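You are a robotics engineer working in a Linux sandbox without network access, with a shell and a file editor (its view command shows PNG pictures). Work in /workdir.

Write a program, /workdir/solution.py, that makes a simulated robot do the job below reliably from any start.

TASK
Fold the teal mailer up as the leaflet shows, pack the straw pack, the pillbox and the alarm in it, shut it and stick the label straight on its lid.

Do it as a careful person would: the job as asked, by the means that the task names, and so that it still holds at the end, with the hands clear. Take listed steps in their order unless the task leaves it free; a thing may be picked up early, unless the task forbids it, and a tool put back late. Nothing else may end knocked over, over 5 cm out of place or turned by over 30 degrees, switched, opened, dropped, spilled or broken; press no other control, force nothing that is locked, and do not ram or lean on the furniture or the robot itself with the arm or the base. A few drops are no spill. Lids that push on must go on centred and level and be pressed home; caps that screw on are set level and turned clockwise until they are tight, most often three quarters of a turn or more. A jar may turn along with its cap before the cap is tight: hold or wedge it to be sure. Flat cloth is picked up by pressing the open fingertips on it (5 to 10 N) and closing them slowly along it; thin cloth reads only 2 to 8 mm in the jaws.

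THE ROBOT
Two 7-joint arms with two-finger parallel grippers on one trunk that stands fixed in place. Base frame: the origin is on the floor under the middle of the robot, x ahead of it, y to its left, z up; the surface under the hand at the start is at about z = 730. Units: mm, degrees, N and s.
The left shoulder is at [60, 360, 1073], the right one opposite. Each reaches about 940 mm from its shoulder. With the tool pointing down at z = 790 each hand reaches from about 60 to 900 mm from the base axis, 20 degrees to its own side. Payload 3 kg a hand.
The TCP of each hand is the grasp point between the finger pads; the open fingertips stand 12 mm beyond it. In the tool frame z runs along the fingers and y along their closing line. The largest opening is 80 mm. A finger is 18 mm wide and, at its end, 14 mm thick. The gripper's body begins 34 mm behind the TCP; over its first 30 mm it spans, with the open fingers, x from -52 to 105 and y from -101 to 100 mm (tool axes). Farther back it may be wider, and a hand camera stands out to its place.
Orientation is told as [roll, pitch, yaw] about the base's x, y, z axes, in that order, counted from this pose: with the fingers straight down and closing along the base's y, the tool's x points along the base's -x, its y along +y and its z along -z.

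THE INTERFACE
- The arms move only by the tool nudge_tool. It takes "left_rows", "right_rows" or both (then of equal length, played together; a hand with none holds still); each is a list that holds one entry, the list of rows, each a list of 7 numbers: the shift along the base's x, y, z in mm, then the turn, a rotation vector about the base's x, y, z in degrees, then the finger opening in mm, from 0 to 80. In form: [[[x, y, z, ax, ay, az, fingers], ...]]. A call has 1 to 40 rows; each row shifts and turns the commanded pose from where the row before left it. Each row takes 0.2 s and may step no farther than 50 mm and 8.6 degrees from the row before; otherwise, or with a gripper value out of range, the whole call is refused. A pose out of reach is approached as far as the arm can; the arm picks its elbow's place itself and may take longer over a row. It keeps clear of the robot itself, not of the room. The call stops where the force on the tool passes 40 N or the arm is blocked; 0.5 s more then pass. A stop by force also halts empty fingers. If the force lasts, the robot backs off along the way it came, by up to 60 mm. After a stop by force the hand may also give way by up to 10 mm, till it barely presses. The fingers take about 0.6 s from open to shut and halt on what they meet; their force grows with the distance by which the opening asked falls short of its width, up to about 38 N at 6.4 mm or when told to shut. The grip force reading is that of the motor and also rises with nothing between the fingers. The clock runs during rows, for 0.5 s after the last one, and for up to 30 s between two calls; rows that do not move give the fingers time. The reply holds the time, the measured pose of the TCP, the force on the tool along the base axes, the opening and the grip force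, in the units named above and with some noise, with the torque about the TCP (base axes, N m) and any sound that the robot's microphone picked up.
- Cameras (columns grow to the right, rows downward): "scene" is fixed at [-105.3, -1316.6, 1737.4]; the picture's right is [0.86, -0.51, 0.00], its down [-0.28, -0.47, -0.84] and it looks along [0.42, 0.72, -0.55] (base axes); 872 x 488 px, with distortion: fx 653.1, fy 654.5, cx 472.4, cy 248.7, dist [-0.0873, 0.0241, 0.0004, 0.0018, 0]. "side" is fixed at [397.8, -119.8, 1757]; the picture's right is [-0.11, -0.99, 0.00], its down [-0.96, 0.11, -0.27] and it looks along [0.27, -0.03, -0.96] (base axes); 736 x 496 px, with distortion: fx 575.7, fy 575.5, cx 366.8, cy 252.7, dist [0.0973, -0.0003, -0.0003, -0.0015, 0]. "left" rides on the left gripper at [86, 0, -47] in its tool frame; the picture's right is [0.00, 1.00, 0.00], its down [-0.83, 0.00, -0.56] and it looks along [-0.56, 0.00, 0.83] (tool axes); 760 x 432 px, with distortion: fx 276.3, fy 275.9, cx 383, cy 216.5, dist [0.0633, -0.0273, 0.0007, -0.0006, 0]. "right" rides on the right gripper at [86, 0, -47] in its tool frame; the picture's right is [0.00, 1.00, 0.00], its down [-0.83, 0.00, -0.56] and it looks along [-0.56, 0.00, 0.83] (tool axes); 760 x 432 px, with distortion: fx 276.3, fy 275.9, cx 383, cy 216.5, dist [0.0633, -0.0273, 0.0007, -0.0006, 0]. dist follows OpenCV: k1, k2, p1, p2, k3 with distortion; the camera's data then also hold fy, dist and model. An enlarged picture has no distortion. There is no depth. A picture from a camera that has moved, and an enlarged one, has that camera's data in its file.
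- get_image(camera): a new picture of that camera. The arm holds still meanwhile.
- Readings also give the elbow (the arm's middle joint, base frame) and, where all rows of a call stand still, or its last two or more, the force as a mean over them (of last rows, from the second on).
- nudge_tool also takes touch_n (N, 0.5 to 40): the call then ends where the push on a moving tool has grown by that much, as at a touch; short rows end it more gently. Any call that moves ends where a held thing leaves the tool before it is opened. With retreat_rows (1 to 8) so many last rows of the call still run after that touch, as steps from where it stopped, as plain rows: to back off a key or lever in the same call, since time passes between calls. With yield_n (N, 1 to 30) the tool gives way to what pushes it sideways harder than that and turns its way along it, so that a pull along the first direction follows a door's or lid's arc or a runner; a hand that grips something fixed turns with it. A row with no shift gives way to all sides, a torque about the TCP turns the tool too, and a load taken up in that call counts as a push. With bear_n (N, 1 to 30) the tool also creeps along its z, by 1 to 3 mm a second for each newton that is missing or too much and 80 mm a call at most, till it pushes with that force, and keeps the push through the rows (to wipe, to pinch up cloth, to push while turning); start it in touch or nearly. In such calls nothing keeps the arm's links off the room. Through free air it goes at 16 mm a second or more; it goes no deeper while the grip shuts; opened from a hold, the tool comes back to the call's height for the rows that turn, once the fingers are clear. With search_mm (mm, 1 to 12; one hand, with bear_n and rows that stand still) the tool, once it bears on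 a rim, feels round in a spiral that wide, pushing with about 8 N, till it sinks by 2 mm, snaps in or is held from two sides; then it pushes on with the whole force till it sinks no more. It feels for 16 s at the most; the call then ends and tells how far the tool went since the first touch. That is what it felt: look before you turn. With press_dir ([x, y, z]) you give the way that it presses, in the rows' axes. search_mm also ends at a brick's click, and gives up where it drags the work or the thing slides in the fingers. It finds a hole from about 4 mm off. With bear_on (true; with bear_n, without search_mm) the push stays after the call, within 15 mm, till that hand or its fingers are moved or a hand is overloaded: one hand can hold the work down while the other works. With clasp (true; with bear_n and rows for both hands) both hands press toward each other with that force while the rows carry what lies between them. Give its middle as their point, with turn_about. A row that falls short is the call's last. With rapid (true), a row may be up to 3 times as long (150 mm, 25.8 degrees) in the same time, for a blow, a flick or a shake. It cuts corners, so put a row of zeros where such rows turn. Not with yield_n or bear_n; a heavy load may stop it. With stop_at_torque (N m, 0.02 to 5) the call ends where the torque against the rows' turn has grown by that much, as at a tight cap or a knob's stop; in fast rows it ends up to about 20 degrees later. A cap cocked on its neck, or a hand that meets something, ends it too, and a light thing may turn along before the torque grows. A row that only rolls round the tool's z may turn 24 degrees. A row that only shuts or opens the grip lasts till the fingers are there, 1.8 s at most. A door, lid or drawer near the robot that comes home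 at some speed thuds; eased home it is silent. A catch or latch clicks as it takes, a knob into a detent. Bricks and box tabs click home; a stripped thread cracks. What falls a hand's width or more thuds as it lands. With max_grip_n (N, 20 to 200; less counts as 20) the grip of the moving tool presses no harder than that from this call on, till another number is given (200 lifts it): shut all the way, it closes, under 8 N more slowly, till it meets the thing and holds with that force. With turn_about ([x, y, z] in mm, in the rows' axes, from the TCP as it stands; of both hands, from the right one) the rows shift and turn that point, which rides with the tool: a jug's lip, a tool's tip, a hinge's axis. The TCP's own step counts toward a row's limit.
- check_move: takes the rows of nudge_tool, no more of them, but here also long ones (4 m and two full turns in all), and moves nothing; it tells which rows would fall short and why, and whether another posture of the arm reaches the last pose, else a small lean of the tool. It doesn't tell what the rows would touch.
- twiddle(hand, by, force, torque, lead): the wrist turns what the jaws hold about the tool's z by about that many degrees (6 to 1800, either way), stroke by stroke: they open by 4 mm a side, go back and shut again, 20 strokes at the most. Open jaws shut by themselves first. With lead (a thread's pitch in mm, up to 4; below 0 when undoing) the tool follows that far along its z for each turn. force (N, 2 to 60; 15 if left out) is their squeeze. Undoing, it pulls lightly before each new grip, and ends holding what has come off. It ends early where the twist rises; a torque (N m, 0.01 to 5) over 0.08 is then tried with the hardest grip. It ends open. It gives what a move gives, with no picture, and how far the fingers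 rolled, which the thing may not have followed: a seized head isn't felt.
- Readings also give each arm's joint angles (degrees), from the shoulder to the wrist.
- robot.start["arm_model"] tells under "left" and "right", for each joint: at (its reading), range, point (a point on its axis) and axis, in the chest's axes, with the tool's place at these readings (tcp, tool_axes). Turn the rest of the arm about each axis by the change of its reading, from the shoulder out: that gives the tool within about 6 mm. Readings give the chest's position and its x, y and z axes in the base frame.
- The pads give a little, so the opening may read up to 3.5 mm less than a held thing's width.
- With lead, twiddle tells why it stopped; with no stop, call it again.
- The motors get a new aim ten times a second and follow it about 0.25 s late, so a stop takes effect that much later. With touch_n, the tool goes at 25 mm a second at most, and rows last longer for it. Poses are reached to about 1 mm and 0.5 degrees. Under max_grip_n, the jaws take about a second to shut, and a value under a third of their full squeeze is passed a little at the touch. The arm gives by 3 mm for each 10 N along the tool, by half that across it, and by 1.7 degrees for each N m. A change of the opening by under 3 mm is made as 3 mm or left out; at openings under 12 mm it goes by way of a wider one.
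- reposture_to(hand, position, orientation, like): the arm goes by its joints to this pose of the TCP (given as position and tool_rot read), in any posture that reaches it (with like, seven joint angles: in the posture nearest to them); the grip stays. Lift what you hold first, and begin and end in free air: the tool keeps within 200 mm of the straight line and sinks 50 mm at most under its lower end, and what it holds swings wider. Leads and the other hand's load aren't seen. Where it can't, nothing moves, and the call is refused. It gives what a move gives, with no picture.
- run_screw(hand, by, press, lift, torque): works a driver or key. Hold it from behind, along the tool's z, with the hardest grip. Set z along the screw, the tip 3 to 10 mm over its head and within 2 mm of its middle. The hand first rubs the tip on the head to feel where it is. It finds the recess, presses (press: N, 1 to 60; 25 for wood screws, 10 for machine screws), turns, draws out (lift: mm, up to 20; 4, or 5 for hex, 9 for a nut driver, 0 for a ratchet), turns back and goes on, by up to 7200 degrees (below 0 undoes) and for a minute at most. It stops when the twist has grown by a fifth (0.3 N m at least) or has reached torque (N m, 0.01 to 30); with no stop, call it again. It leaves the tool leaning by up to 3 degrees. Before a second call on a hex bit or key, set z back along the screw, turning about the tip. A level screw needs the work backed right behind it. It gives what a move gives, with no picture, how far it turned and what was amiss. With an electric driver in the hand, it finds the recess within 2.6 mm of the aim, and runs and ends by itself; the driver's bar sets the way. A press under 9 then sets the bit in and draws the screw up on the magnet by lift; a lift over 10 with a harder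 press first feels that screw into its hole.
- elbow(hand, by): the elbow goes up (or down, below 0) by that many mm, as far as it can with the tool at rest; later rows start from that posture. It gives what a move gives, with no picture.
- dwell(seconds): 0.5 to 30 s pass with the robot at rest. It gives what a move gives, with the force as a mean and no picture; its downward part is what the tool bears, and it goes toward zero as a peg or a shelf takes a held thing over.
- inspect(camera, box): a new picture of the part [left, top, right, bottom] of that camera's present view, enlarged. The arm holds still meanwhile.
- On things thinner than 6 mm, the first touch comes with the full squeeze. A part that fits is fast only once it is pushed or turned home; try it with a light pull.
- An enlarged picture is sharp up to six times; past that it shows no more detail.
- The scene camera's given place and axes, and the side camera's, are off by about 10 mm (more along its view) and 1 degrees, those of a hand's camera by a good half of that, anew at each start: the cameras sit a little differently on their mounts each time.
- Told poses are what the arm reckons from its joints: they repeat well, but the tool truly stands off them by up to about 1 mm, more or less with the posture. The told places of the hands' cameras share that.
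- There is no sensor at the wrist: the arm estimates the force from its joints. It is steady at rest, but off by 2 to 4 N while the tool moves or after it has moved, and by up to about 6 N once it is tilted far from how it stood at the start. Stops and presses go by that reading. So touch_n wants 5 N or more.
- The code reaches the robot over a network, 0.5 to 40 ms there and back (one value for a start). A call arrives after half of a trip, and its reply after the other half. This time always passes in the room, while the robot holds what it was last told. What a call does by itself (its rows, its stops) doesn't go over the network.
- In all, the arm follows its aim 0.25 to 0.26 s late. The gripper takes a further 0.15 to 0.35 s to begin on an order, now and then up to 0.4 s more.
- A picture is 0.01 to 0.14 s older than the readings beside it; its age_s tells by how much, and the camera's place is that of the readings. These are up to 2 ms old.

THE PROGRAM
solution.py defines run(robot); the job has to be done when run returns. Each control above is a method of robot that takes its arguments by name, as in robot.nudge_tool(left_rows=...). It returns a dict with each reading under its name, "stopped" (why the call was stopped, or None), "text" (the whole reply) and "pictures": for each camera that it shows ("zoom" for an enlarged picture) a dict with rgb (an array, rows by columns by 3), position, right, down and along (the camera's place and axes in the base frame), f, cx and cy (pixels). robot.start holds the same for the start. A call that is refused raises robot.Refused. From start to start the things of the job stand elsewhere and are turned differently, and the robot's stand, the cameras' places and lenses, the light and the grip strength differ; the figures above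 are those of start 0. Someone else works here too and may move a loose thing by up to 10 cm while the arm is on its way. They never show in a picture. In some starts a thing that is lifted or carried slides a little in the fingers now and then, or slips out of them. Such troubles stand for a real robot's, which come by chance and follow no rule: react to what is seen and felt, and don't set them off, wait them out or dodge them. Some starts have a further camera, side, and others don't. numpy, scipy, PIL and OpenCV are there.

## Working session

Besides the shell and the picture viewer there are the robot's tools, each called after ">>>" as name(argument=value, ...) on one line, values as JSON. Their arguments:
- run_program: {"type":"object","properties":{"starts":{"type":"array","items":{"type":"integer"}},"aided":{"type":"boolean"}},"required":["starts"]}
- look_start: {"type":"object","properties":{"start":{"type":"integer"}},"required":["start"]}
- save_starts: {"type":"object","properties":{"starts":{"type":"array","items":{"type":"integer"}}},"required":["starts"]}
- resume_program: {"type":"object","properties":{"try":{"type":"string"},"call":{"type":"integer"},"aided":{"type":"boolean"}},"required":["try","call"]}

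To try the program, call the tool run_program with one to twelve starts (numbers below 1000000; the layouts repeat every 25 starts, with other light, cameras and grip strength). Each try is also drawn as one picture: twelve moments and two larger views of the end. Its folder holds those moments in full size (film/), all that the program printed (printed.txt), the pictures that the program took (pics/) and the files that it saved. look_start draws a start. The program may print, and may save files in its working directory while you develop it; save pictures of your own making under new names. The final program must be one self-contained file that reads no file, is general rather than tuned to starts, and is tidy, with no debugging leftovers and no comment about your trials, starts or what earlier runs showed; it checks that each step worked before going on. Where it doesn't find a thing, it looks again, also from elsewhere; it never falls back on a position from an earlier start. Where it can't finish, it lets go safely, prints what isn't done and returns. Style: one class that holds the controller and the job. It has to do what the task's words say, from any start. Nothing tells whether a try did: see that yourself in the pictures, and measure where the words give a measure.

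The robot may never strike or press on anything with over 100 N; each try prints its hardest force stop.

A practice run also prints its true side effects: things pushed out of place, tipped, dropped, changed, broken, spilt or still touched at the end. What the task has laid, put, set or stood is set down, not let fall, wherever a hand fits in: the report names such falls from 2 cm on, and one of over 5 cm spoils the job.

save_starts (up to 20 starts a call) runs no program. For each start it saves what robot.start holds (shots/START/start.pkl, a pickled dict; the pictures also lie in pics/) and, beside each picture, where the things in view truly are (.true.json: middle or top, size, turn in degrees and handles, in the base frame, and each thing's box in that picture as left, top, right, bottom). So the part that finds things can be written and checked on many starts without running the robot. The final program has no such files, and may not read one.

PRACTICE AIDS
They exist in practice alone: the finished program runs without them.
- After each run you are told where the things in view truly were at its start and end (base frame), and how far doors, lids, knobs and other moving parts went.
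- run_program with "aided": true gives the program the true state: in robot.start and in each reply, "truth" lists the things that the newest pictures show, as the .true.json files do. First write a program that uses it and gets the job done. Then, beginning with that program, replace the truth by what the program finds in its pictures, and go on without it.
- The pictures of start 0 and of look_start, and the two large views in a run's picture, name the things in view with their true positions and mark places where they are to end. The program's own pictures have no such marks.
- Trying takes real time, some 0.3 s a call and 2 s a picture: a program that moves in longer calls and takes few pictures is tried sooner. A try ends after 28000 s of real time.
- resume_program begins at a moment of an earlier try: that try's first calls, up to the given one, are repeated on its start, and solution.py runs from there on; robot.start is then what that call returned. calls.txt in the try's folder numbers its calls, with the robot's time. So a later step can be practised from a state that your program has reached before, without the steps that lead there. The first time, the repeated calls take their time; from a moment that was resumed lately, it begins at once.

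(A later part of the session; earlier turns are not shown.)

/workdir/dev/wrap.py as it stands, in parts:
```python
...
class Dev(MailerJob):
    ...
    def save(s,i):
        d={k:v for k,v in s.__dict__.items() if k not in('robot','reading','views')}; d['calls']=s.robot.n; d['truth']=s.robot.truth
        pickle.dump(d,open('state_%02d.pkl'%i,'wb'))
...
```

```bash
cd /workdir; cat src/f_see.py
```

```text
    # ------------------------------------------------------------------------ seeing

    def picture(self, hand):
        """A new view from a hand's camera, its colours balanced on the table's."""
        shot = self.robot.get_image(camera=hand)['pictures'][hand]
        rgb = shot['rgb'].astype(np.float32)
        if hand not in self.gains:
            card = (rgb[..., 1] - rgb[..., 0] > 0.2 * (rgb[..., 1] + rgb[..., 0] + 10)).astype(np.uint8)
            card = cv2.morphologyEx(card, cv2.MORPH_OPEN, np.ones((21, 21)))
            around = cv2.dilate(card, np.ones((35, 35))) > cv2.dilate(card, np.ones((13, 13)))
            if around.sum() > 2000:
                colour = np.median(rgb[around], 0)
                self.gains[hand] = (COLOURS['table'] / colour).astype(np.float32)
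        rgb *= self.gains.get(hand, 1)
        green = rgb[..., 1] - rgb[..., 0]
        teal = cv2.GaussianBlur(green - 0.14 * (rgb[..., 1] + rgb[..., 0]), (0, 0), 0.8) > 1.5
        view = {'hand': hand, 'rgb': rgb, 'green': green, 'teal': teal.astype(np.uint8),
                'colours': name_colours(rgb), 'free': np.ones(teal.shape, np.uint8),
                'told eye': np.array(shot['position']),
                'told axes': np.array([shot['right'], shot['down'], shot['along']]),
                'focal': np.array([shot['f'], shot.get('fy', shot['f'])]),
                'centre': np.array([shot['cx'], shot['cy']]), 'dist': shot.get('dist', np.zeros(5))}
        view = aim_view(view, self.mounts[hand])
        hide(view, self.robot_solids(hand) + ([] if self.leaflet is None else [placed(self.leaflet, LEAFLET)]))
        return view

    def robot_solids(self, viewer):
        """The parts of the robot that may show in the picture from a hand."""
        solids = []
        for hand in HANDS:
            tcp, axes, jaws = self.measured(hand)
            parts = [finger_corners(jaws, 1), finger_corners(jaws, -1)]
            if hand != viewer:
                parts += [np.where(CUBE > 0, high, low) for low, high in HAND_BOXES[1:]]
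                corners = np.vstack([np.eye(3), -np.eye(3), 0.58 * CUBE])
                balls = arm_balls(self.arms[hand], self.joints(hand))
                solids += [ball + 1.2 * radius * corners for ball, radius in zip(balls, BALL_RADII)]
            solids += [tcp + part @ axes.T for part in parts]
        return solids

    def search_mailer(self, views, places, hinges):
        """Roughly fits the place, from several guesses, and some hinges to the teal in the views."""
        votes = [cv2.resize((2.0 * view['teal'] - 1).astype(np.float32) * view['free'], None,
                            fx=0.5, fy=0.5, interpolation=cv2.INTER_AREA) for view in views]
        expected = np.array([self.fold[name] for name in hinges])

        def score(values):
            frames = panel_frames(values[:3], {**self.fold, **dict(zip(hinges, values[3:]))})
            teal = sum(overlap(vote, [project(view, face) for face in mailer_faces(view, frames)], 0.5)
                       for view, vote in zip(views, votes))
            return teal - 0.5 * np.abs(values[3:] - expected).sum()

        found = [climb(lambda place: score(np.r_[place, expected]), place, (16, 16, 8), 1)
                 for place in places]
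        values = np.r_[max(found, key=lambda pair: pair[1])[0], expected]
        for _ in range(2):
            for name, move in zip(hinges, np.eye(len(values))[3:]):
                angles = (values @ move, *range(-105 if name == 'lid' else 0, 136, 15))
                values = max((values + move * (angle - values @ move) for angle in angles), key=score)
            values, _ = climb(score, values, [4, 4, 2] + [8] * len(hinges), 1)
        self.place = values[:3]
        self.fold.update(zip(hinges, values[3:]))

    def fit_mailer(self, views, calibrate=False):
        """Fits the model's outline to the views; gives the share of it that they bear out."""
        hinges = sorted(self.bent)
        prior = np.r_[self.place, [self.fold[name] for name in hinges]]
        spread = np.r_[20, 20, 10, np.full(len(hinges), 4.0)]
        values = prior.copy()
        if calibrate:
            values = np.r_[values, self.mounts['left'], self.mounts['right']]
            prior, spread = np.r_[prior, np.zeros(12)], np.r_[spread, np.tile([0.7, 0.7, 0.7, 5, 5, 11], 2)]

        def state(values):
            mounts = dict(zip(HANDS, values[-12:].reshape(2, 6))) if calibrate else self.mounts
            frames = panel_frames(values[:3], {**self.fold, **dict(zip(hinges, values[3:]))})
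            return mounts, frames, [aim_view(view, mounts[view['hand']]) for view in views]

        def misses(values):
            _, frames, aimed = state(values)
            return np.concatenate([np.zeros(0)] + [
                np.sum((project(view, points @ frames[name][1].T + frames[name][0]) - seen) * normals, 1)
                for view, (found, _) in zip(aimed, edges) for name, points, normals, seen in found])

        for reach in (16, 12, 8, 8, 5, 3, 3, 3) if calibrate else (8, 5, 3, 3, 3):
            _, frames, aimed = state(values)
            edges = [mailer_edges(view, frames, reach) for view in aimed]
            values, miss = refine(misses, values, prior, spread, reach * 0.6)
        self.mounts = state(values)[0]
        self.place = np.r_[values[:2], wrap(values[2])]
        self.fold.update(zip(hinges, values[3:]))
        return (np.abs(miss) < 1.5).sum() / max(80, sum(expected for _, expected in edges))

    def plan_view(self, views, z, maps):
        """The maps of the views, laid on a level plane over PLAN and averaged; NaN where unseen."""
        total, weight = 0, 0
        for view, image in zip(views, maps):
            pixels = project(view, np.dstack([PLAN, np.full(PLAN.shape[:2], z)]))
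            free = sample(view['free'].astype(np.float32), pixels) > 0.99
            total, weight = total + sample(image.astype(np.float32), pixels) * free, weight + free
        return np.where(weight > 0, total / np.maximum(weight, 1), np.nan)

    def find_blank(self, views):
        """Finds the flat blank anywhere on the table."""
        teal = (self.plan_view(views, TABLE, [view['teal'] for view in views]) > 0.5).astype(np.uint8)
        depth = cv2.distanceTransform(cv2.morphologyEx(teal, cv2.MORPH_CLOSE, np.ones((3, 3))), cv2.DIST_L2, 5)
        middle = PLAN[np.unravel_index(depth.argmax(), depth.shape)]
        self.search_mailer(views, [(*placed((*middle, yaw), (0, -20)), yaw) for yaw in range(0, 360, 30)], [])

    def find_edges(self, views):
        """The x of the table's near edge and the y of its left one, or None: the floor is greyer."""
        def last_rise(strip):
            levels = np.ma.median(np.ma.masked_invalid(strip), 1).filled(np.nan)
            levels[np.isfinite(strip).sum(1) < 15] = np.nan
            rises = np.nan_to_num(np.convolve(levels, [1, 1, 1, 1, 0, -1, -1, -1, -1], 'valid') / 4)
            peaks = np.flatnonzero((rises > 0.055) & (rises == cv2.dilate(rises, np.ones(11)).ravel()))
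            return (peaks[-1] + 4) * PLAN_STEP if len(peaks) else None

        warmths = [np.log((view['rgb'][..., 0] + 5) / (view['rgb'][..., 2] + 5)) for view in views]
        bare = [{**view, 'free': view['free'] * cv2.erode(np.uint8(warmth > 0.05), np.ones((5, 5)))}
                for view, warmth in zip(views, warmths)]
        warmth = self.plan_view(bare, TABLE, warmths)
        xs, ys = PLAN[:, 0, 0], PLAN[0, :, 1]
        front = last_rise(warmth[xs < 560][:, np.abs(ys) < 400])
        if front is None:
            return None, None
        left = last_rise(warmth[np.abs(xs - xs[0] - front - 190) < 170][:, ys > 300].T[::-1])
        return xs[0] + front, left and ys[-1] - left

    def find_leaflet(self, views):
        """The leaflet stands at the back: white and teal, with bare table before it and beside it."""
        votes = [colour_votes(view, 'white teal green', 'grey black') for view in views]
        bare = [colour_votes(view, 'table', 'teal') for view in views]
        before = at_height(rectangle(440, 24) - (0, 14), 0)

        def score(place):
            if not 400 < place[0] - self.edge < 580:
                return -np.inf
            return (covered(views, votes, placed(place, LEAFLET * [1, 0.3, 0.3]))
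                    + covered(views, bare, placed(place, before)))

        return max((climb(score, (self.edge + 490, y, -90), (32, 32, 8), 3) for y in (-200, 0, 200)),
                   key=lambda found: found[1])[0]

    def find_thing(self, name, views, about=None):
        """The place of an item or of the label, anywhere or about a place; None if it doesn't show."""
        size, colours, marks, surround = THINGS[name]
        own, marked, around, table = (
            np.nan_to_num(self.plan_view(views, TABLE + size[3], [coloured(view, names) for view in views]))
            for names in (colours, marks, surround, 'table teal'))
        on_table = (cv2.blur(table, (75, 75)) > 0.15) & (PLAN[..., 0] > self.edge)
        on_table &= (np.linalg.norm(PLAN, axis=-1) < 1080) & (PLAN[..., 1] < (self.left_edge or np.inf) + 60)
        on_table &= self.off_mailer(PLAN)
        if about is not None:
            on_table &= np.linalg.norm(PLAN - about[:2], axis=-1) < 130
        unclaimed = name in self.fallen and self.unclaimed(name)     # its marks may face down now
        best, place = 0.25, None
        for yaw in range(0, 180, 15):
            inner = plan_patch(*size[:2], yaw)
            ring = plan_patch(size[0] + 44, size[1] + 44, yaw) - plan_patch(size[0] + 14, size[1] + 14, yaw)
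            score = cv2.filter2D(own, -1, inner / inner.sum()) * cv2.filter2D(around, -1, ring / ring.sum())
            shown = cv2.filter2D(marked, -1, inner / inner.sum()) > 0.06
            score *= on_table & (shown | unclaimed & (score > 0.4))
            if score.max() > best:
                best, place = score.max(), (*PLAN[np.unravel_index(score.argmax(), score.shape)], yaw)
        if place is None:
            return None
        place, _ = fit_solid(views, colours, lambda place: placed(place, block_corners(size)), place, (8, 8, 8))
        if name != 'label':
            return place if self.off_mailer(place) else None
        dark, turned = max((filled(views, f'{surround} white',
                                   placed(feeder_of(place - [0, 0, turned]), block_corners(FEEDER))), turned)
                           for turned in (0, 180))
        return place - [0, 0, turned] if dark > 0.6 else None

    def unclaimed(self, name):
        """Where on PLAN a fallen item may lie: on the left of the table, clear of the other things."""
        low, high = (self.edge, self.place[1] - 200), (self.leaflet[0], self.left_edge - 10)
        apart = cKDTree(self.surroundings(name)[:, :2]).query(PLAN)[0]
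        return ((PLAN > low) & (PLAN < high)).all(-1) & (apart > 22)

    def find_held(self, colours, views, hand, corners):
        """How far a thing in the jaws has slid along the tool's x and z and turned about its y."""
        tcp, axes, _ = self.measured(hand)

        def corners_at(slide):
            return tcp + (corners @ turn([0, slide[2], 0]).T + [slide[0], 0, slide[1]]) @ axes.T

        slide, share = fit_solid(views, colours, corners_at, (0, 0, 0), (6, 3, 4))
        return slide if share > 0.42 else None

    def find_ear(self, ear):
        """The angle of an ear, by its brown top edge in the newest view from its side."""
        view = next(view for view in self.views if ear.startswith(view['hand']))
        brown = cv2.GaussianBlur(np.clip(view['rgb'][..., 0] / (view['rgb'][..., 1] + 5), 0, 0.9), (0, 0), 0.7)
        panel = PANELS[ear]
        top = panel['normals'][:, 1] * np.sign(panel['rim'][:, 1]) > 0.5
        points, beyond = at_height(panel['rim'][top], HALF), at_height(panel['normals'][top], 0)

        def score(angle):
            shift, axes = panel_frames(self.place, {**self.fold, ear: angle})[ear]
            pixels, normals = unit_normals(view, points @ axes.T + shift,
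                                           np.cross(UP, beyond) @ axes.T, beyond @ axes.T)
            across = sample(brown, pixels[:, None] + np.arange(-6, 7)[:, None] * normals[:, None])
            ridges = across[:, 4:-4] - np.maximum(across[:, :-8], across[:, 8:])
            return np.maximum(ridges, 0).mean(0).max()

        angle = max(range(20, 141, 4), key=score)
        self.bent.discard(ear)
        self.fold[ear] = angle if score(angle) > 0.06 else min(self.fold[ear], 0.0)
        return self.fold[ear]

    def overview(self, x):
        """Four views from high over the table."""
        self.move({hand: [overhead(self.aim[hand], 400)] for hand in HANDS})
        views = []
        for lean in (22, -3):
            self.move({hand: [pose((x, -200 * side, TABLE + 400), tool(180, lean, 0), 0)]
                       for side, hand in SIDES.items()})
            views += [self.picture(hand) for hand in HANDS]
        return views

    def survey(self):
        """Finds the table's edges, the leaflet, the blank and the things; calibrates on the blank."""
        for x in (430, 500, 380):
            views = self.overview(x)
            self.edge, _ = self.find_edges(views)
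            if self.edge is None:
                continue
            self.leaflet = self.find_leaflet(views)
            for view in views:
                hide(view, [placed(self.leaflet, LEAFLET)])
            self.find_blank(views)
            middle = placed(self.place, (0, 78))
            for over in (pose((130, 0, TRAVEL), tool(0), 0), pose((160, -30, TRAVEL), tool(45, 10, -135), 0)):
                self.move({hand: posed((min(middle[0], 680), middle[1], -90), [over], side)
                           for side, hand in SIDES.items()})
                views += [self.picture(hand) for hand in HANDS]
            if self.fit_mailer(views, calibrate=True) < 0.5:
                self.mounts = {hand: np.zeros(6) for hand in HANDS}
                continue
            views = [aim_view(view, self.mounts[view['hand']]) for view in views]
            self.edge, self.left_edge = self.find_edges(views[:4])
            self.things = {name: self.find_thing(name, views) for name in THINGS}
            if self.edge is not None and all(place is not None for place in self.things.values()):
                self.left_edge = self.left_edge or max(self.item_points(name)[:, 1].max() for name in ITEMS) + 30
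                self.leaflet = self.find_leaflet(views)
                self.fixtures = fixture_points(self.leaflet, self.things['label'])
                return
        raise RuntimeError('not everything was found')

    def search(self, name):
        """Looks all over the table for a thing that is no longer where it was; tells whether it shows."""
        self.rest()
        panels = [mailer_points(self.place, self.fold, [panel]) for panel in PANELS]
        for x in (430, 520):
            views = self.overview(x)
            for view in views:
                hide(view, [points for points in panels if points[:, 2].max() > TABLE + 25])
            place = self.find_thing(name, views)
            if place is not None:
                self.things[name] = place
                break
        self.rest()
        return place is not None

    def locate(self, name):
        if not self.search(name):
            raise RuntimeError(f'the {name} is not in sight')

    def look(self, expected=()):
        """From rest: finds the mailer, the angles of some creases whatever they are, and moved items."""
        self.fold.update(expected)
        self.bent.update(expected)
        place, fold = self.place, dict(self.fold)
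        for aside in (0, 70, -40):
            self.rest(aside)
            views = [self.picture(hand) for hand in HANDS]
            guesses = [place] + [place + (*70 * np.array(cos_sin(way)), 0) for way in range(0, 360, 60) if aside]
            self.search_mailer(views, guesses, list(expected))
            if self.fit_mailer(views) > 0.45:
                break
            self.place, self.fold = place, dict(fold)
        else:
            raise RuntimeError('the mailer does not look as it should')
        for name in self.loose_items():
            if filled(views, 'table', placed(self.things[name], block_corners(THINGS[name][0]))) > 0.6:
                seen = self.find_thing(name, views, self.things[name])
                if seen is not None:
                    self.things[name] = seen
        self.views = views

    def loose_items(self):
        return [name for name in ITEMS if name in self.things]

    def off_mailer(self, points):
        """Whether points lie outside the walls, as far as these stand."""
        offsets = (points[..., :2] - self.place[:2]) @ frame(self.place)[1][:2, :2]
        return (np.abs(offsets) > (95, 55)).any(-1) | (self.fold['back wall'] < 45)
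```

```bash
cd /workdir; python - <<'E'
from PIL import Image
d='runs/095_start1498/pics/'
names=[('498_left','499_right'),('518_left','519_right'),('588_left','589_right'),('605_left','606_right'),('624_left','625_right')]
W,H=760,432
im=Image.new('RGB',(W*2,H*4))
for i,(a,b) in enumerate(names[1:]):
    im.paste(Image.open(d+a+'.png'),(0,i*H)); im.paste(Image.open(d+b+'.png'),(W,i*H))
im.save('/tmp/m1498.png')
E
```

```text
(no output)
```

View /tmp/m1498.png

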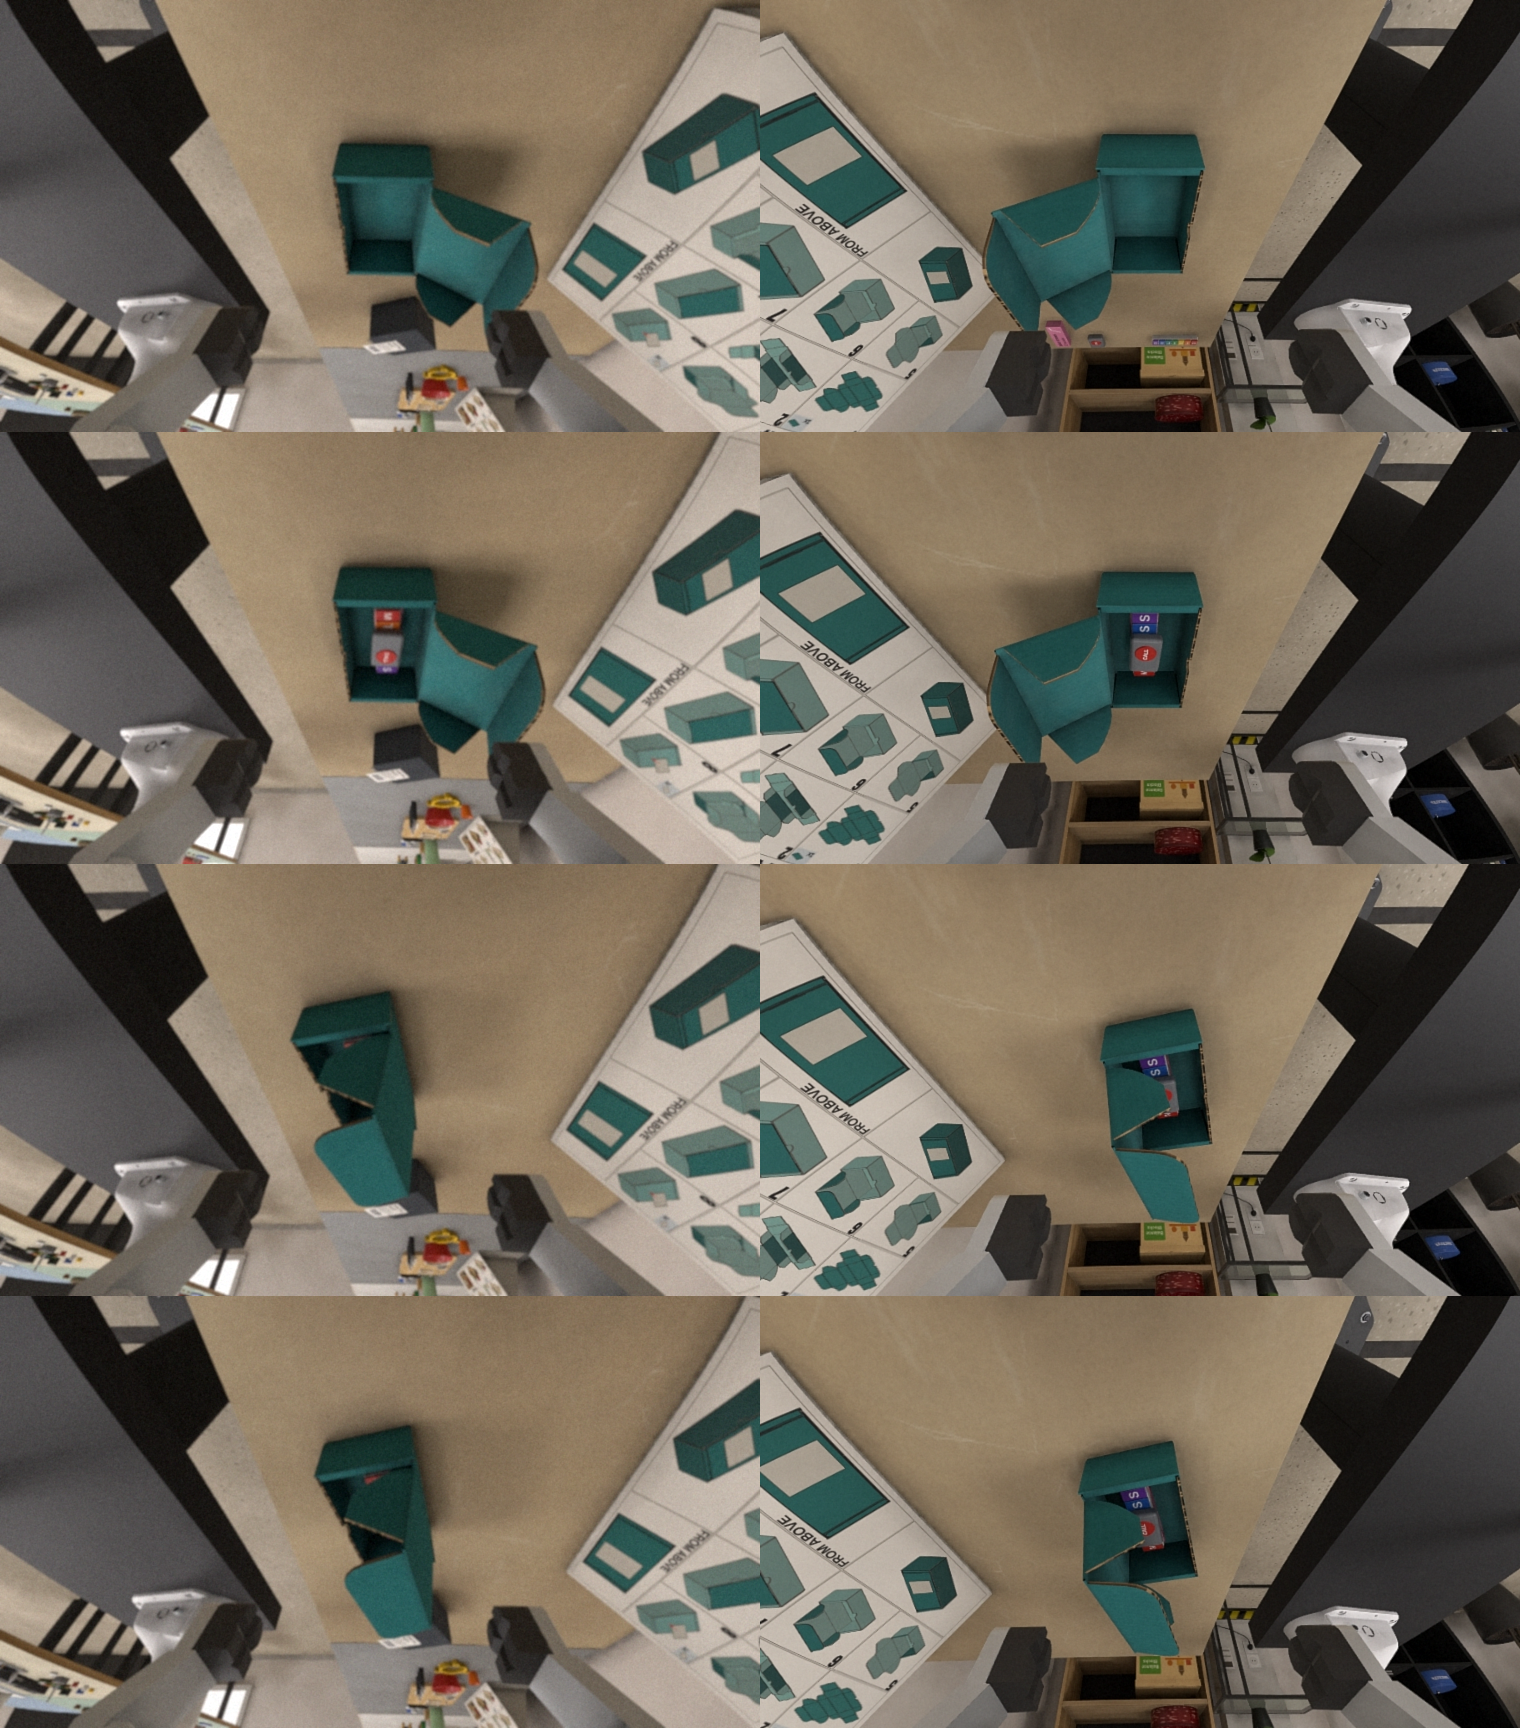

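```bash
cd /workdir; cat dev/off.py; cat dev/wrap.py; cat runs/095_start1498/pics/518_left.json; ls dev; ls runs | tail -50 | tr '\n' ' '
```

```text
"""Offline views from a run's pictures."""
import sys,pickle,json,glob,os,numpy as np,cv2
sys.path.insert(0,'/workdir')
import main; from main import *
np.set_printoptions(precision=1,suppress=True,linewidth=220)
class Fake:
    Refused=ValueError
    def get_image(s,camera): return {'pictures':{camera:s.shot}}
def job(run,step):
    d=pickle.load(open('/workdir/runs/%s/state_%02d.pkl'%(run,step),'rb')); j=MailerJob.__new__(MailerJob); j.__dict__.update(d); j.robot=Fake(); j.run_name=run; return j
def shot(path):
    d=json.load(open(path[:-4]+'.json')); d['rgb']=cv2.imread(path)[...,::-1].copy(); return d
def view_old(j,n,jaws=80):
    p=glob.glob('/workdir/runs/%s/pics/%03d_*.png'%(j.run_name,n))[0]; hand=p.split('_')[-1][:-4]; s=shot(p); j.robot.shot=s
    A=np.array([s['right'],s['down'],s['along']]); C=np.array([[0,1,0],[-.829,0,-.559],[-.559,0,.829]]); ax=Rotation.from_matrix(A.T@C).as_matrix(); tcp=np.array(s['position'])-ax@[86,0,-47]
    j.robot_solids=lambda viewer:[tcp+finger_corners(jaws,sg)@ax.T for sg in (1,-1)]
    j.measured=lambda h:(tcp,ax,jaws)
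    return j.picture(hand)
def show_colours(v):
    return np.array([c for _,c in PALETTE])[v['colours']]*np.where(v['free'][...,None]>0,1,0.4)
def save(name,ims,cols=2):
    ims=[np.clip(i,0,255).astype(np.uint8) for i in ims]; ims+=[ims[0]*0]*(-len(ims)%cols)
    cv2.imwrite(name,np.vstack([np.hstack(ims[i:i+cols]) for i in range(0,len(ims),cols)])[...,::-1])
def draw(im,v,corners,col=(255,0,255)):
    cv2.polylines(im,[np.round(hull(project(v,corners))*8).astype(np.int32)],True,col,1,cv2.LINE_AA,3); return im
def records(run):
    f=open('/workdir/runs/%s/views.pkl'%run,'rb'); out=[]
    while True:
        try: out.append(pickle.load(f))
        except EOFError: break
    pics=sorted(p for p in glob.glob('/workdir/runs/%s/pics/*.png'%run) if not p.split('/')[-1].startswith('000') and p.endswith(('left.png','right.png')))
    eyes=[(p,np.array(json.load(open(p[:-4]+'.json'))['position'])) for p in pics]; k=0
    for r in out:
        while np.abs(eyes[k][1]-r['eye']).max()>.06: k+=1
        r['path']=eyes[k][0]; k+=1
    return out
def view(j,r):
    for k in('mounts','gains','place','fold','leaflet','stack','things','edge','reading'): setattr(j,k,pickle.loads(pickle.dumps(r[k])))
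    j.robot.shot=shot(r['path']); return j.picture(r['hand'])
def true_fold(r): return {n[12:]:t['now'] for n,t in r['truth'].items() if 'now' in t and n.startswith('teal mailer ')}
def crop(im,v,place,size=260,scale=2):
    c=project(v,placed(place,[[0,10,30]]))[0].astype(int); im=np.pad(im,((size,size),(size,size),(0,0))); h=size//2
    return cv2.resize(im[c[1]+size-h:c[1]+size+h,c[0]+size-h:c[0]+size+h],None,fx=scale,fy=scale,interpolation=cv2.INTER_CUBIC)
import sys,pickle,time,traceback,numpy as np
sys.path.insert(0,'/workdir')
import main; from main import *
np.set_printoptions(precision=1,suppress=True,linewidth=220)
LOG=open('log.txt','w')
def log(*a):
    print(*a,file=LOG); LOG.flush()
class Proxy:
    def __init__(s,robot): s._r=robot; s.n=0; s.truth={}; s.fresh={}; s.start=robot.start; s.Refused=robot.Refused; s.pics=0; s.note(robot.start)
    def note(s,r):
        s.fresh={t['name']:t for t in r.get('truth') or []}; s.truth.update(s.fresh)
    def __getattr__(s,name):
        f=getattr(s._r,name)
        def g(**k):
            s.n+=1; r=f(**k); s.note(r)
            if r.get('stopped'): log('      STOP call',s.n,r['stopped'][:130])
            for key in r:
                if 'out of reach' in key: log('      SHORT call',s.n,key[:5],str(r[key])[:120])
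            for l in r['text'].split('\n'):
                if any(w in l for w in('click','thud','crack','sound','heard')): log('      SOUND call',s.n,l[:120])
            return r
        return g
SHORT=lambda n:''.join(w[0] for w in n.split())
class Dev(MailerJob):
    def true_place(s):
        t=s.robot.truth; m=t.get('teal mailer')
        if not m: return None
        f=s.robot.fresh
        K={'front wall':(0,-51.5),'back wall':(0,51.5),'left outer wall':(-93.3,0),'right outer wall':(93.3,0)}
        K={k:v for k,v in K.items() if 'pivot' in f.get('teal mailer '+k,{})}
        if len(K)<2: return np.array([*m['centre'][:2],m['yaw']],float)
        a=np.array(list(K.values()),float)@[1,1j]; b=np.array([f['teal mailer '+k]['pivot'][:2] for k in K],float)@[1,1j]
        y=np.degrees(np.angle(((b-b.mean())*np.conj(a-a.mean())).sum())); y=m['yaw']+np.clip(wrap(y-m['yaw']),-.5,.5)
        o=b.mean()-a.mean()*np.exp(1j*np.radians(y)); return np.array([o.real,o.imag,y])
    def true_fold(s,fresh=True): return {n[12:]:t['now'] for n,t in (s.robot.fresh if fresh else s.robot.truth).items() if 'now' in t and n.startswith('teal mailer ')}
    def perr(s):
        p=s.true_place()
        if p is None: return ''
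        e=offset_to(s.place,p); return np.r_[placed((0,0,-s.place[2]),e[:2]),e[2]]
    def look(s,expected=()):
        s.seen={}; t0=time.process_time()
        try: super().look(expected)
        finally:
            T=s.true_fold(False)
            log('   look c%d t%.0f'%(s.robot.n,s.reading['t']),s.place,'err',s.perr(),'share %.2f'%s.share,' '.join('%s%s %.0f/%s'%('*'*(n in expected),SHORT(n),s.fold[n],'%.0f'%T[n] if n in T else '?') for n in s.fold if n in s.bent or abs(T.get(n,0)-s.fold[n])>4),'cpu %.0f'%(time.process_time()-t0))
    def picture(s,hand):
        v=super().picture(hand); rec={k:getattr(s,k) for k in('mounts','gains','place','fold','leaflet','stack','things','edge')}
        rec.update(call=s.robot.n,hand=hand,eye=v['told eye'],reading={k:x for k,x in s.reading.items() if k not in('pictures','truth','text')},truth=dict(s.robot.truth),by=[f.name for f in traceback.extract_stack()[-7:-1]])
        pickle.dump(rec,open('views.pkl','ab')); return v
    def fit_mailer(s,*a,**k):
        s.share=super().fit_mailer(*a,**k); return s.share
    def touch_table(s,*h): super().touch_table(*h); log('      felt',{k:round(s.felt[k],1) for k in h},[s.reading[k+'_wrist_force'][2] for k in h])
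    def trim_heights(s): log('      z',np.array([s.measured(h)[0][2]-TABLE-TIP-s.felt[h] for h in HANDS]),s.perr()); super().trim_heights()
    def find_thing(s,name,views,about=None):
        p=super().find_thing(name,views,about); t=s.robot.truth.get(name)
        if len(views)!=2: log('      find',name,len(views),p,'err',None if p is None or not t else offset_to((*t['centre'][:2],t['yaw']),p,360 if name=='label' else 180))
        elif p is not None and t and not near((*t['centre'][:2],t['yaw']),p,20,181): log('      WRONG',name,p,t['centre'])
        return p
    def find_ear(s,ear):
        r=super().find_ear(ear); log('      ear',ear,r,s.true_fold(False).get(ear)); return r
    def find_held(s,col,views,hand,corners):
        r=super().find_held(col,views,hand,corners); name='label' if hand=='right' else s.load[0]; t=s.robot.truth.get(name); tcp,axes,_=s.measured(hand)
        log('      held',name,r,t and ((np.array(t['centre'])-tcp)@axes,corners.mean(0),t['yaw'],t['tilt'])); return r
    def status(s,tag,hands=HANDS):
        o,M=frame(s.place); T=s.true_fold(); out=[]
        for h in hands:
            tcp,ax,g=s.measured(h); F=np.array(s.reading[h+'_wrist_force'])@M
            if h==s.holder: out.append('%s F%s'%(h[0],F.round().astype(int)))
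            elif tcp[2]<TABLE+TRAVEL-20: out.append('%s%s e%s F%s g%.0f/%.0f'%(h[0],((tcp+TIP*ax[:,2]-o)@M).round().astype(int),((tcp-s.aim[h][0])@M).round().astype(int),F.round().astype(int),g,s.reading[h+'_grasp_force']))
        gap=arm_gap(*[arm_balls(s.arms[h],s.joints(h)) for h in HANDS]); room=min(joint_room(s.arms[h],s.joints(h)) for h in HANDS)
        log('     ',tag,'c%d'%s.robot.n,*out,s.perr(),' '.join('%s %.0f'%(SHORT(n),v) for n,v in T.items() if abs(v-s.fold.get(n,0))>4),'GAP %.0f'%gap if gap<30 else '','ROOM %.0f'%room if room<6 else '')
    def strokes(s,side,path,*names):
        for n in names: super().strokes(side,path,n); s.status(n)
    def approach(s,side,path): super().approach(side,path); s.status('approach')
    def bear(s,*a,**k): super().bear(*a,**k); s.status('bear')
    def pinch(s,*a): super().pinch(*a); s.status('pinch')
    def feel(s,*a,**k): r=super().feel(*a,**k); s.status('feel'); return r
    def reposture(s,h,goal,q):
        q0=s.joints(h); ok=super().reposture(h,goal,q); ok or log('      REFUSED posture',h,q0,q); m=np.abs(s.joints(h)-q).max(); m>15 and log('      posture',h,q0.round().astype(int),'->',q.round().astype(int),'miss %.0f'%m); return ok
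    def choose_places(s): super().choose_places(); log('   plan edge',s.edge,s.left_edge,'leaflet',s.leaflet,'blank',s.place,'wall',s.wall_place,'tray',s.tray_place,'lid',s.lid_place)
    def push_blank(s,goal): log('   push',s.place,'->',goal); super().push_blank(goal); s.status('pushed')
    def set_down(s,name,place,*a): log('   park',name,s.things[name],'->',place); super().set_down(name,place,*a)
    def packed(s,name):
        r=super().packed(name); t=s.robot.truth.get(name); o,M=frame(s.place); log('   packed',name,r,t and ((np.array(t['centre'])-o)@M,wrap(t['yaw']-s.place[2],180),t['tilt'])); return r
    def label_place(s):
        r=super().label_place(); t=s.robot.truth.get('label'); o,M=frame(s.place); log('   label',r,t and ((np.array(t['centre'])-o)@M,wrap(t['yaw']-s.place[2]),t['tilt'],t['foot_top_z'])); return r
    def attempt(s,action,*a):
        def act():
            try: action()
            except RuntimeError as e:
                log('   INTERRUPTED',str(e)[:100],[f'{f.name}:{f.lineno}' for f in traceback.extract_tb(e.__traceback__)[1:] if 'main' in f.filename]); s.status('at'); raise
        super().attempt(act,*a)
    def steps(s):
        out=[]
        for i,(what,f) in list(enumerate(super().steps()))[s.first:s.last]:
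            def g(i=i,what=what,f=f):
                s.save(i); log('STEP',i,what,'call',s.robot.n,'t',s.reading['t'])
                try: f()
                except BaseException as e: log('FAILED',what,repr(e)[:200]); raise
                s.save(i+1)
            out.append((what,g))
        return out
    def save(s,i):
        d={k:v for k,v in s.__dict__.items() if k not in('robot','reading','views')}; d['calls']=s.robot.n; d['truth']=s.robot.truth
        pickle.dump(d,open('state_%02d.pkl'%i,'wb'))
def go(robot,first=0,last=99,state=None,cls=None):
    p=Proxy(robot); cls=cls or Dev
    if state:
        d=pickle.load(open('/workdir/runs/%s/state_%02d.pkl'%(state,first),'rb')); j=cls.__new__(cls); j.__dict__.update(d); j.robot=p; j.reading=robot.start; p.n=d['calls']; p.truth={**d['truth'],**p.truth}; j.views=[]; j.pinching=j.pinching or {}
    else: j=cls(p)
    j.first,j.last=first,last; t=time.time()
    if last<99: print("(partial run: steps %d..%d only)"%(first,last-1))
    j.run(); log('END call',p.n,'t',j.reading['t'],'real %.0f'%(time.time()-t)); return j
{"position": [475.5, 266.9, 1019.7], "right": [1.0, 0.0086, -0.0064], "down": [0.0106, -0.6902, 0.7234], "along": [0.0018, -0.7234, -0.6903], "f": 276.3, "cx": 383.0, "cy": 216.5, "fy": 275.9, "dist": [0.0633, -0.0273, 0.0007, -0.0006, 0], "model": "radial", "age_s": 0.113}L.sh
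__pycache__
arm.py
build.py
dry.py
e1.py
e2.py
e94.py
e95.py
e96.py
e_tmp.py
ed.py
fake.py
geo.py
lay.py
lib.py
m.png
m2.png
main_078.py
main_085.py
main_087.py
main_092.py
main_093.py
main_094.py
main_095.py
mc_blank.py
mc_pick.py
model.py
mont.py
off.py
ortho.png
ortho.py
paths.py
post.py
redo.py
seq.py
show.py
summ.py
t_arm.py
t_brk.py
t_cal.py
t_col.py
t_e2.py
t_e3.py
t_edge.py
t_f.py
t_feas.py
t_find.py
t_g2.py
t_g3.py
t_geo.py
t_h.py
t_ik.py
t_j.py
t_l.py
t_lab.py
t_lab2.py
t_lab3.py
t_lb0.py
t_lb1.py
t_leaf.py
t_p.py
t_pk0.py
t_pk1.py
t_pk2.py
t_post.py
t_r.py
t_roll.py
t_s.py
t_se.py
t_trace.py
t_w.py
t_wall.py
t_wing.py
t_x.py
t_y.py
t_z.py
tally.py
tile.py
tr.py
unused.py
wrap.py
x_label.py
x_peel.py
x_peel2.py
x_stuck.py
x_v.py
x_v2.py
090_start19 091_start19 092_start209 092_start300 092_start301 092_start302 092_start303 092_start304 092_start305 092_start307 092_start312 092_start315 092_start318 092_start319 093_start300 093_start302 093_start304 093_start406 093_start410 093_start414 093_start416 093_start420 093_start421 093_start422 093_start423 093_start424 094_start424 094_start501 094_start503 094_start505 094_start507 094_start508 094_start509 094_start511 094_start512 094_start513 094_start517 094_start518 095_start1200 095_start1227 095_start1254 095_start1281 095_start1310 095_start1339 095_start1365 095_start1391 095_start1419 095_start1445 095_start1472 095_start1498 
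```

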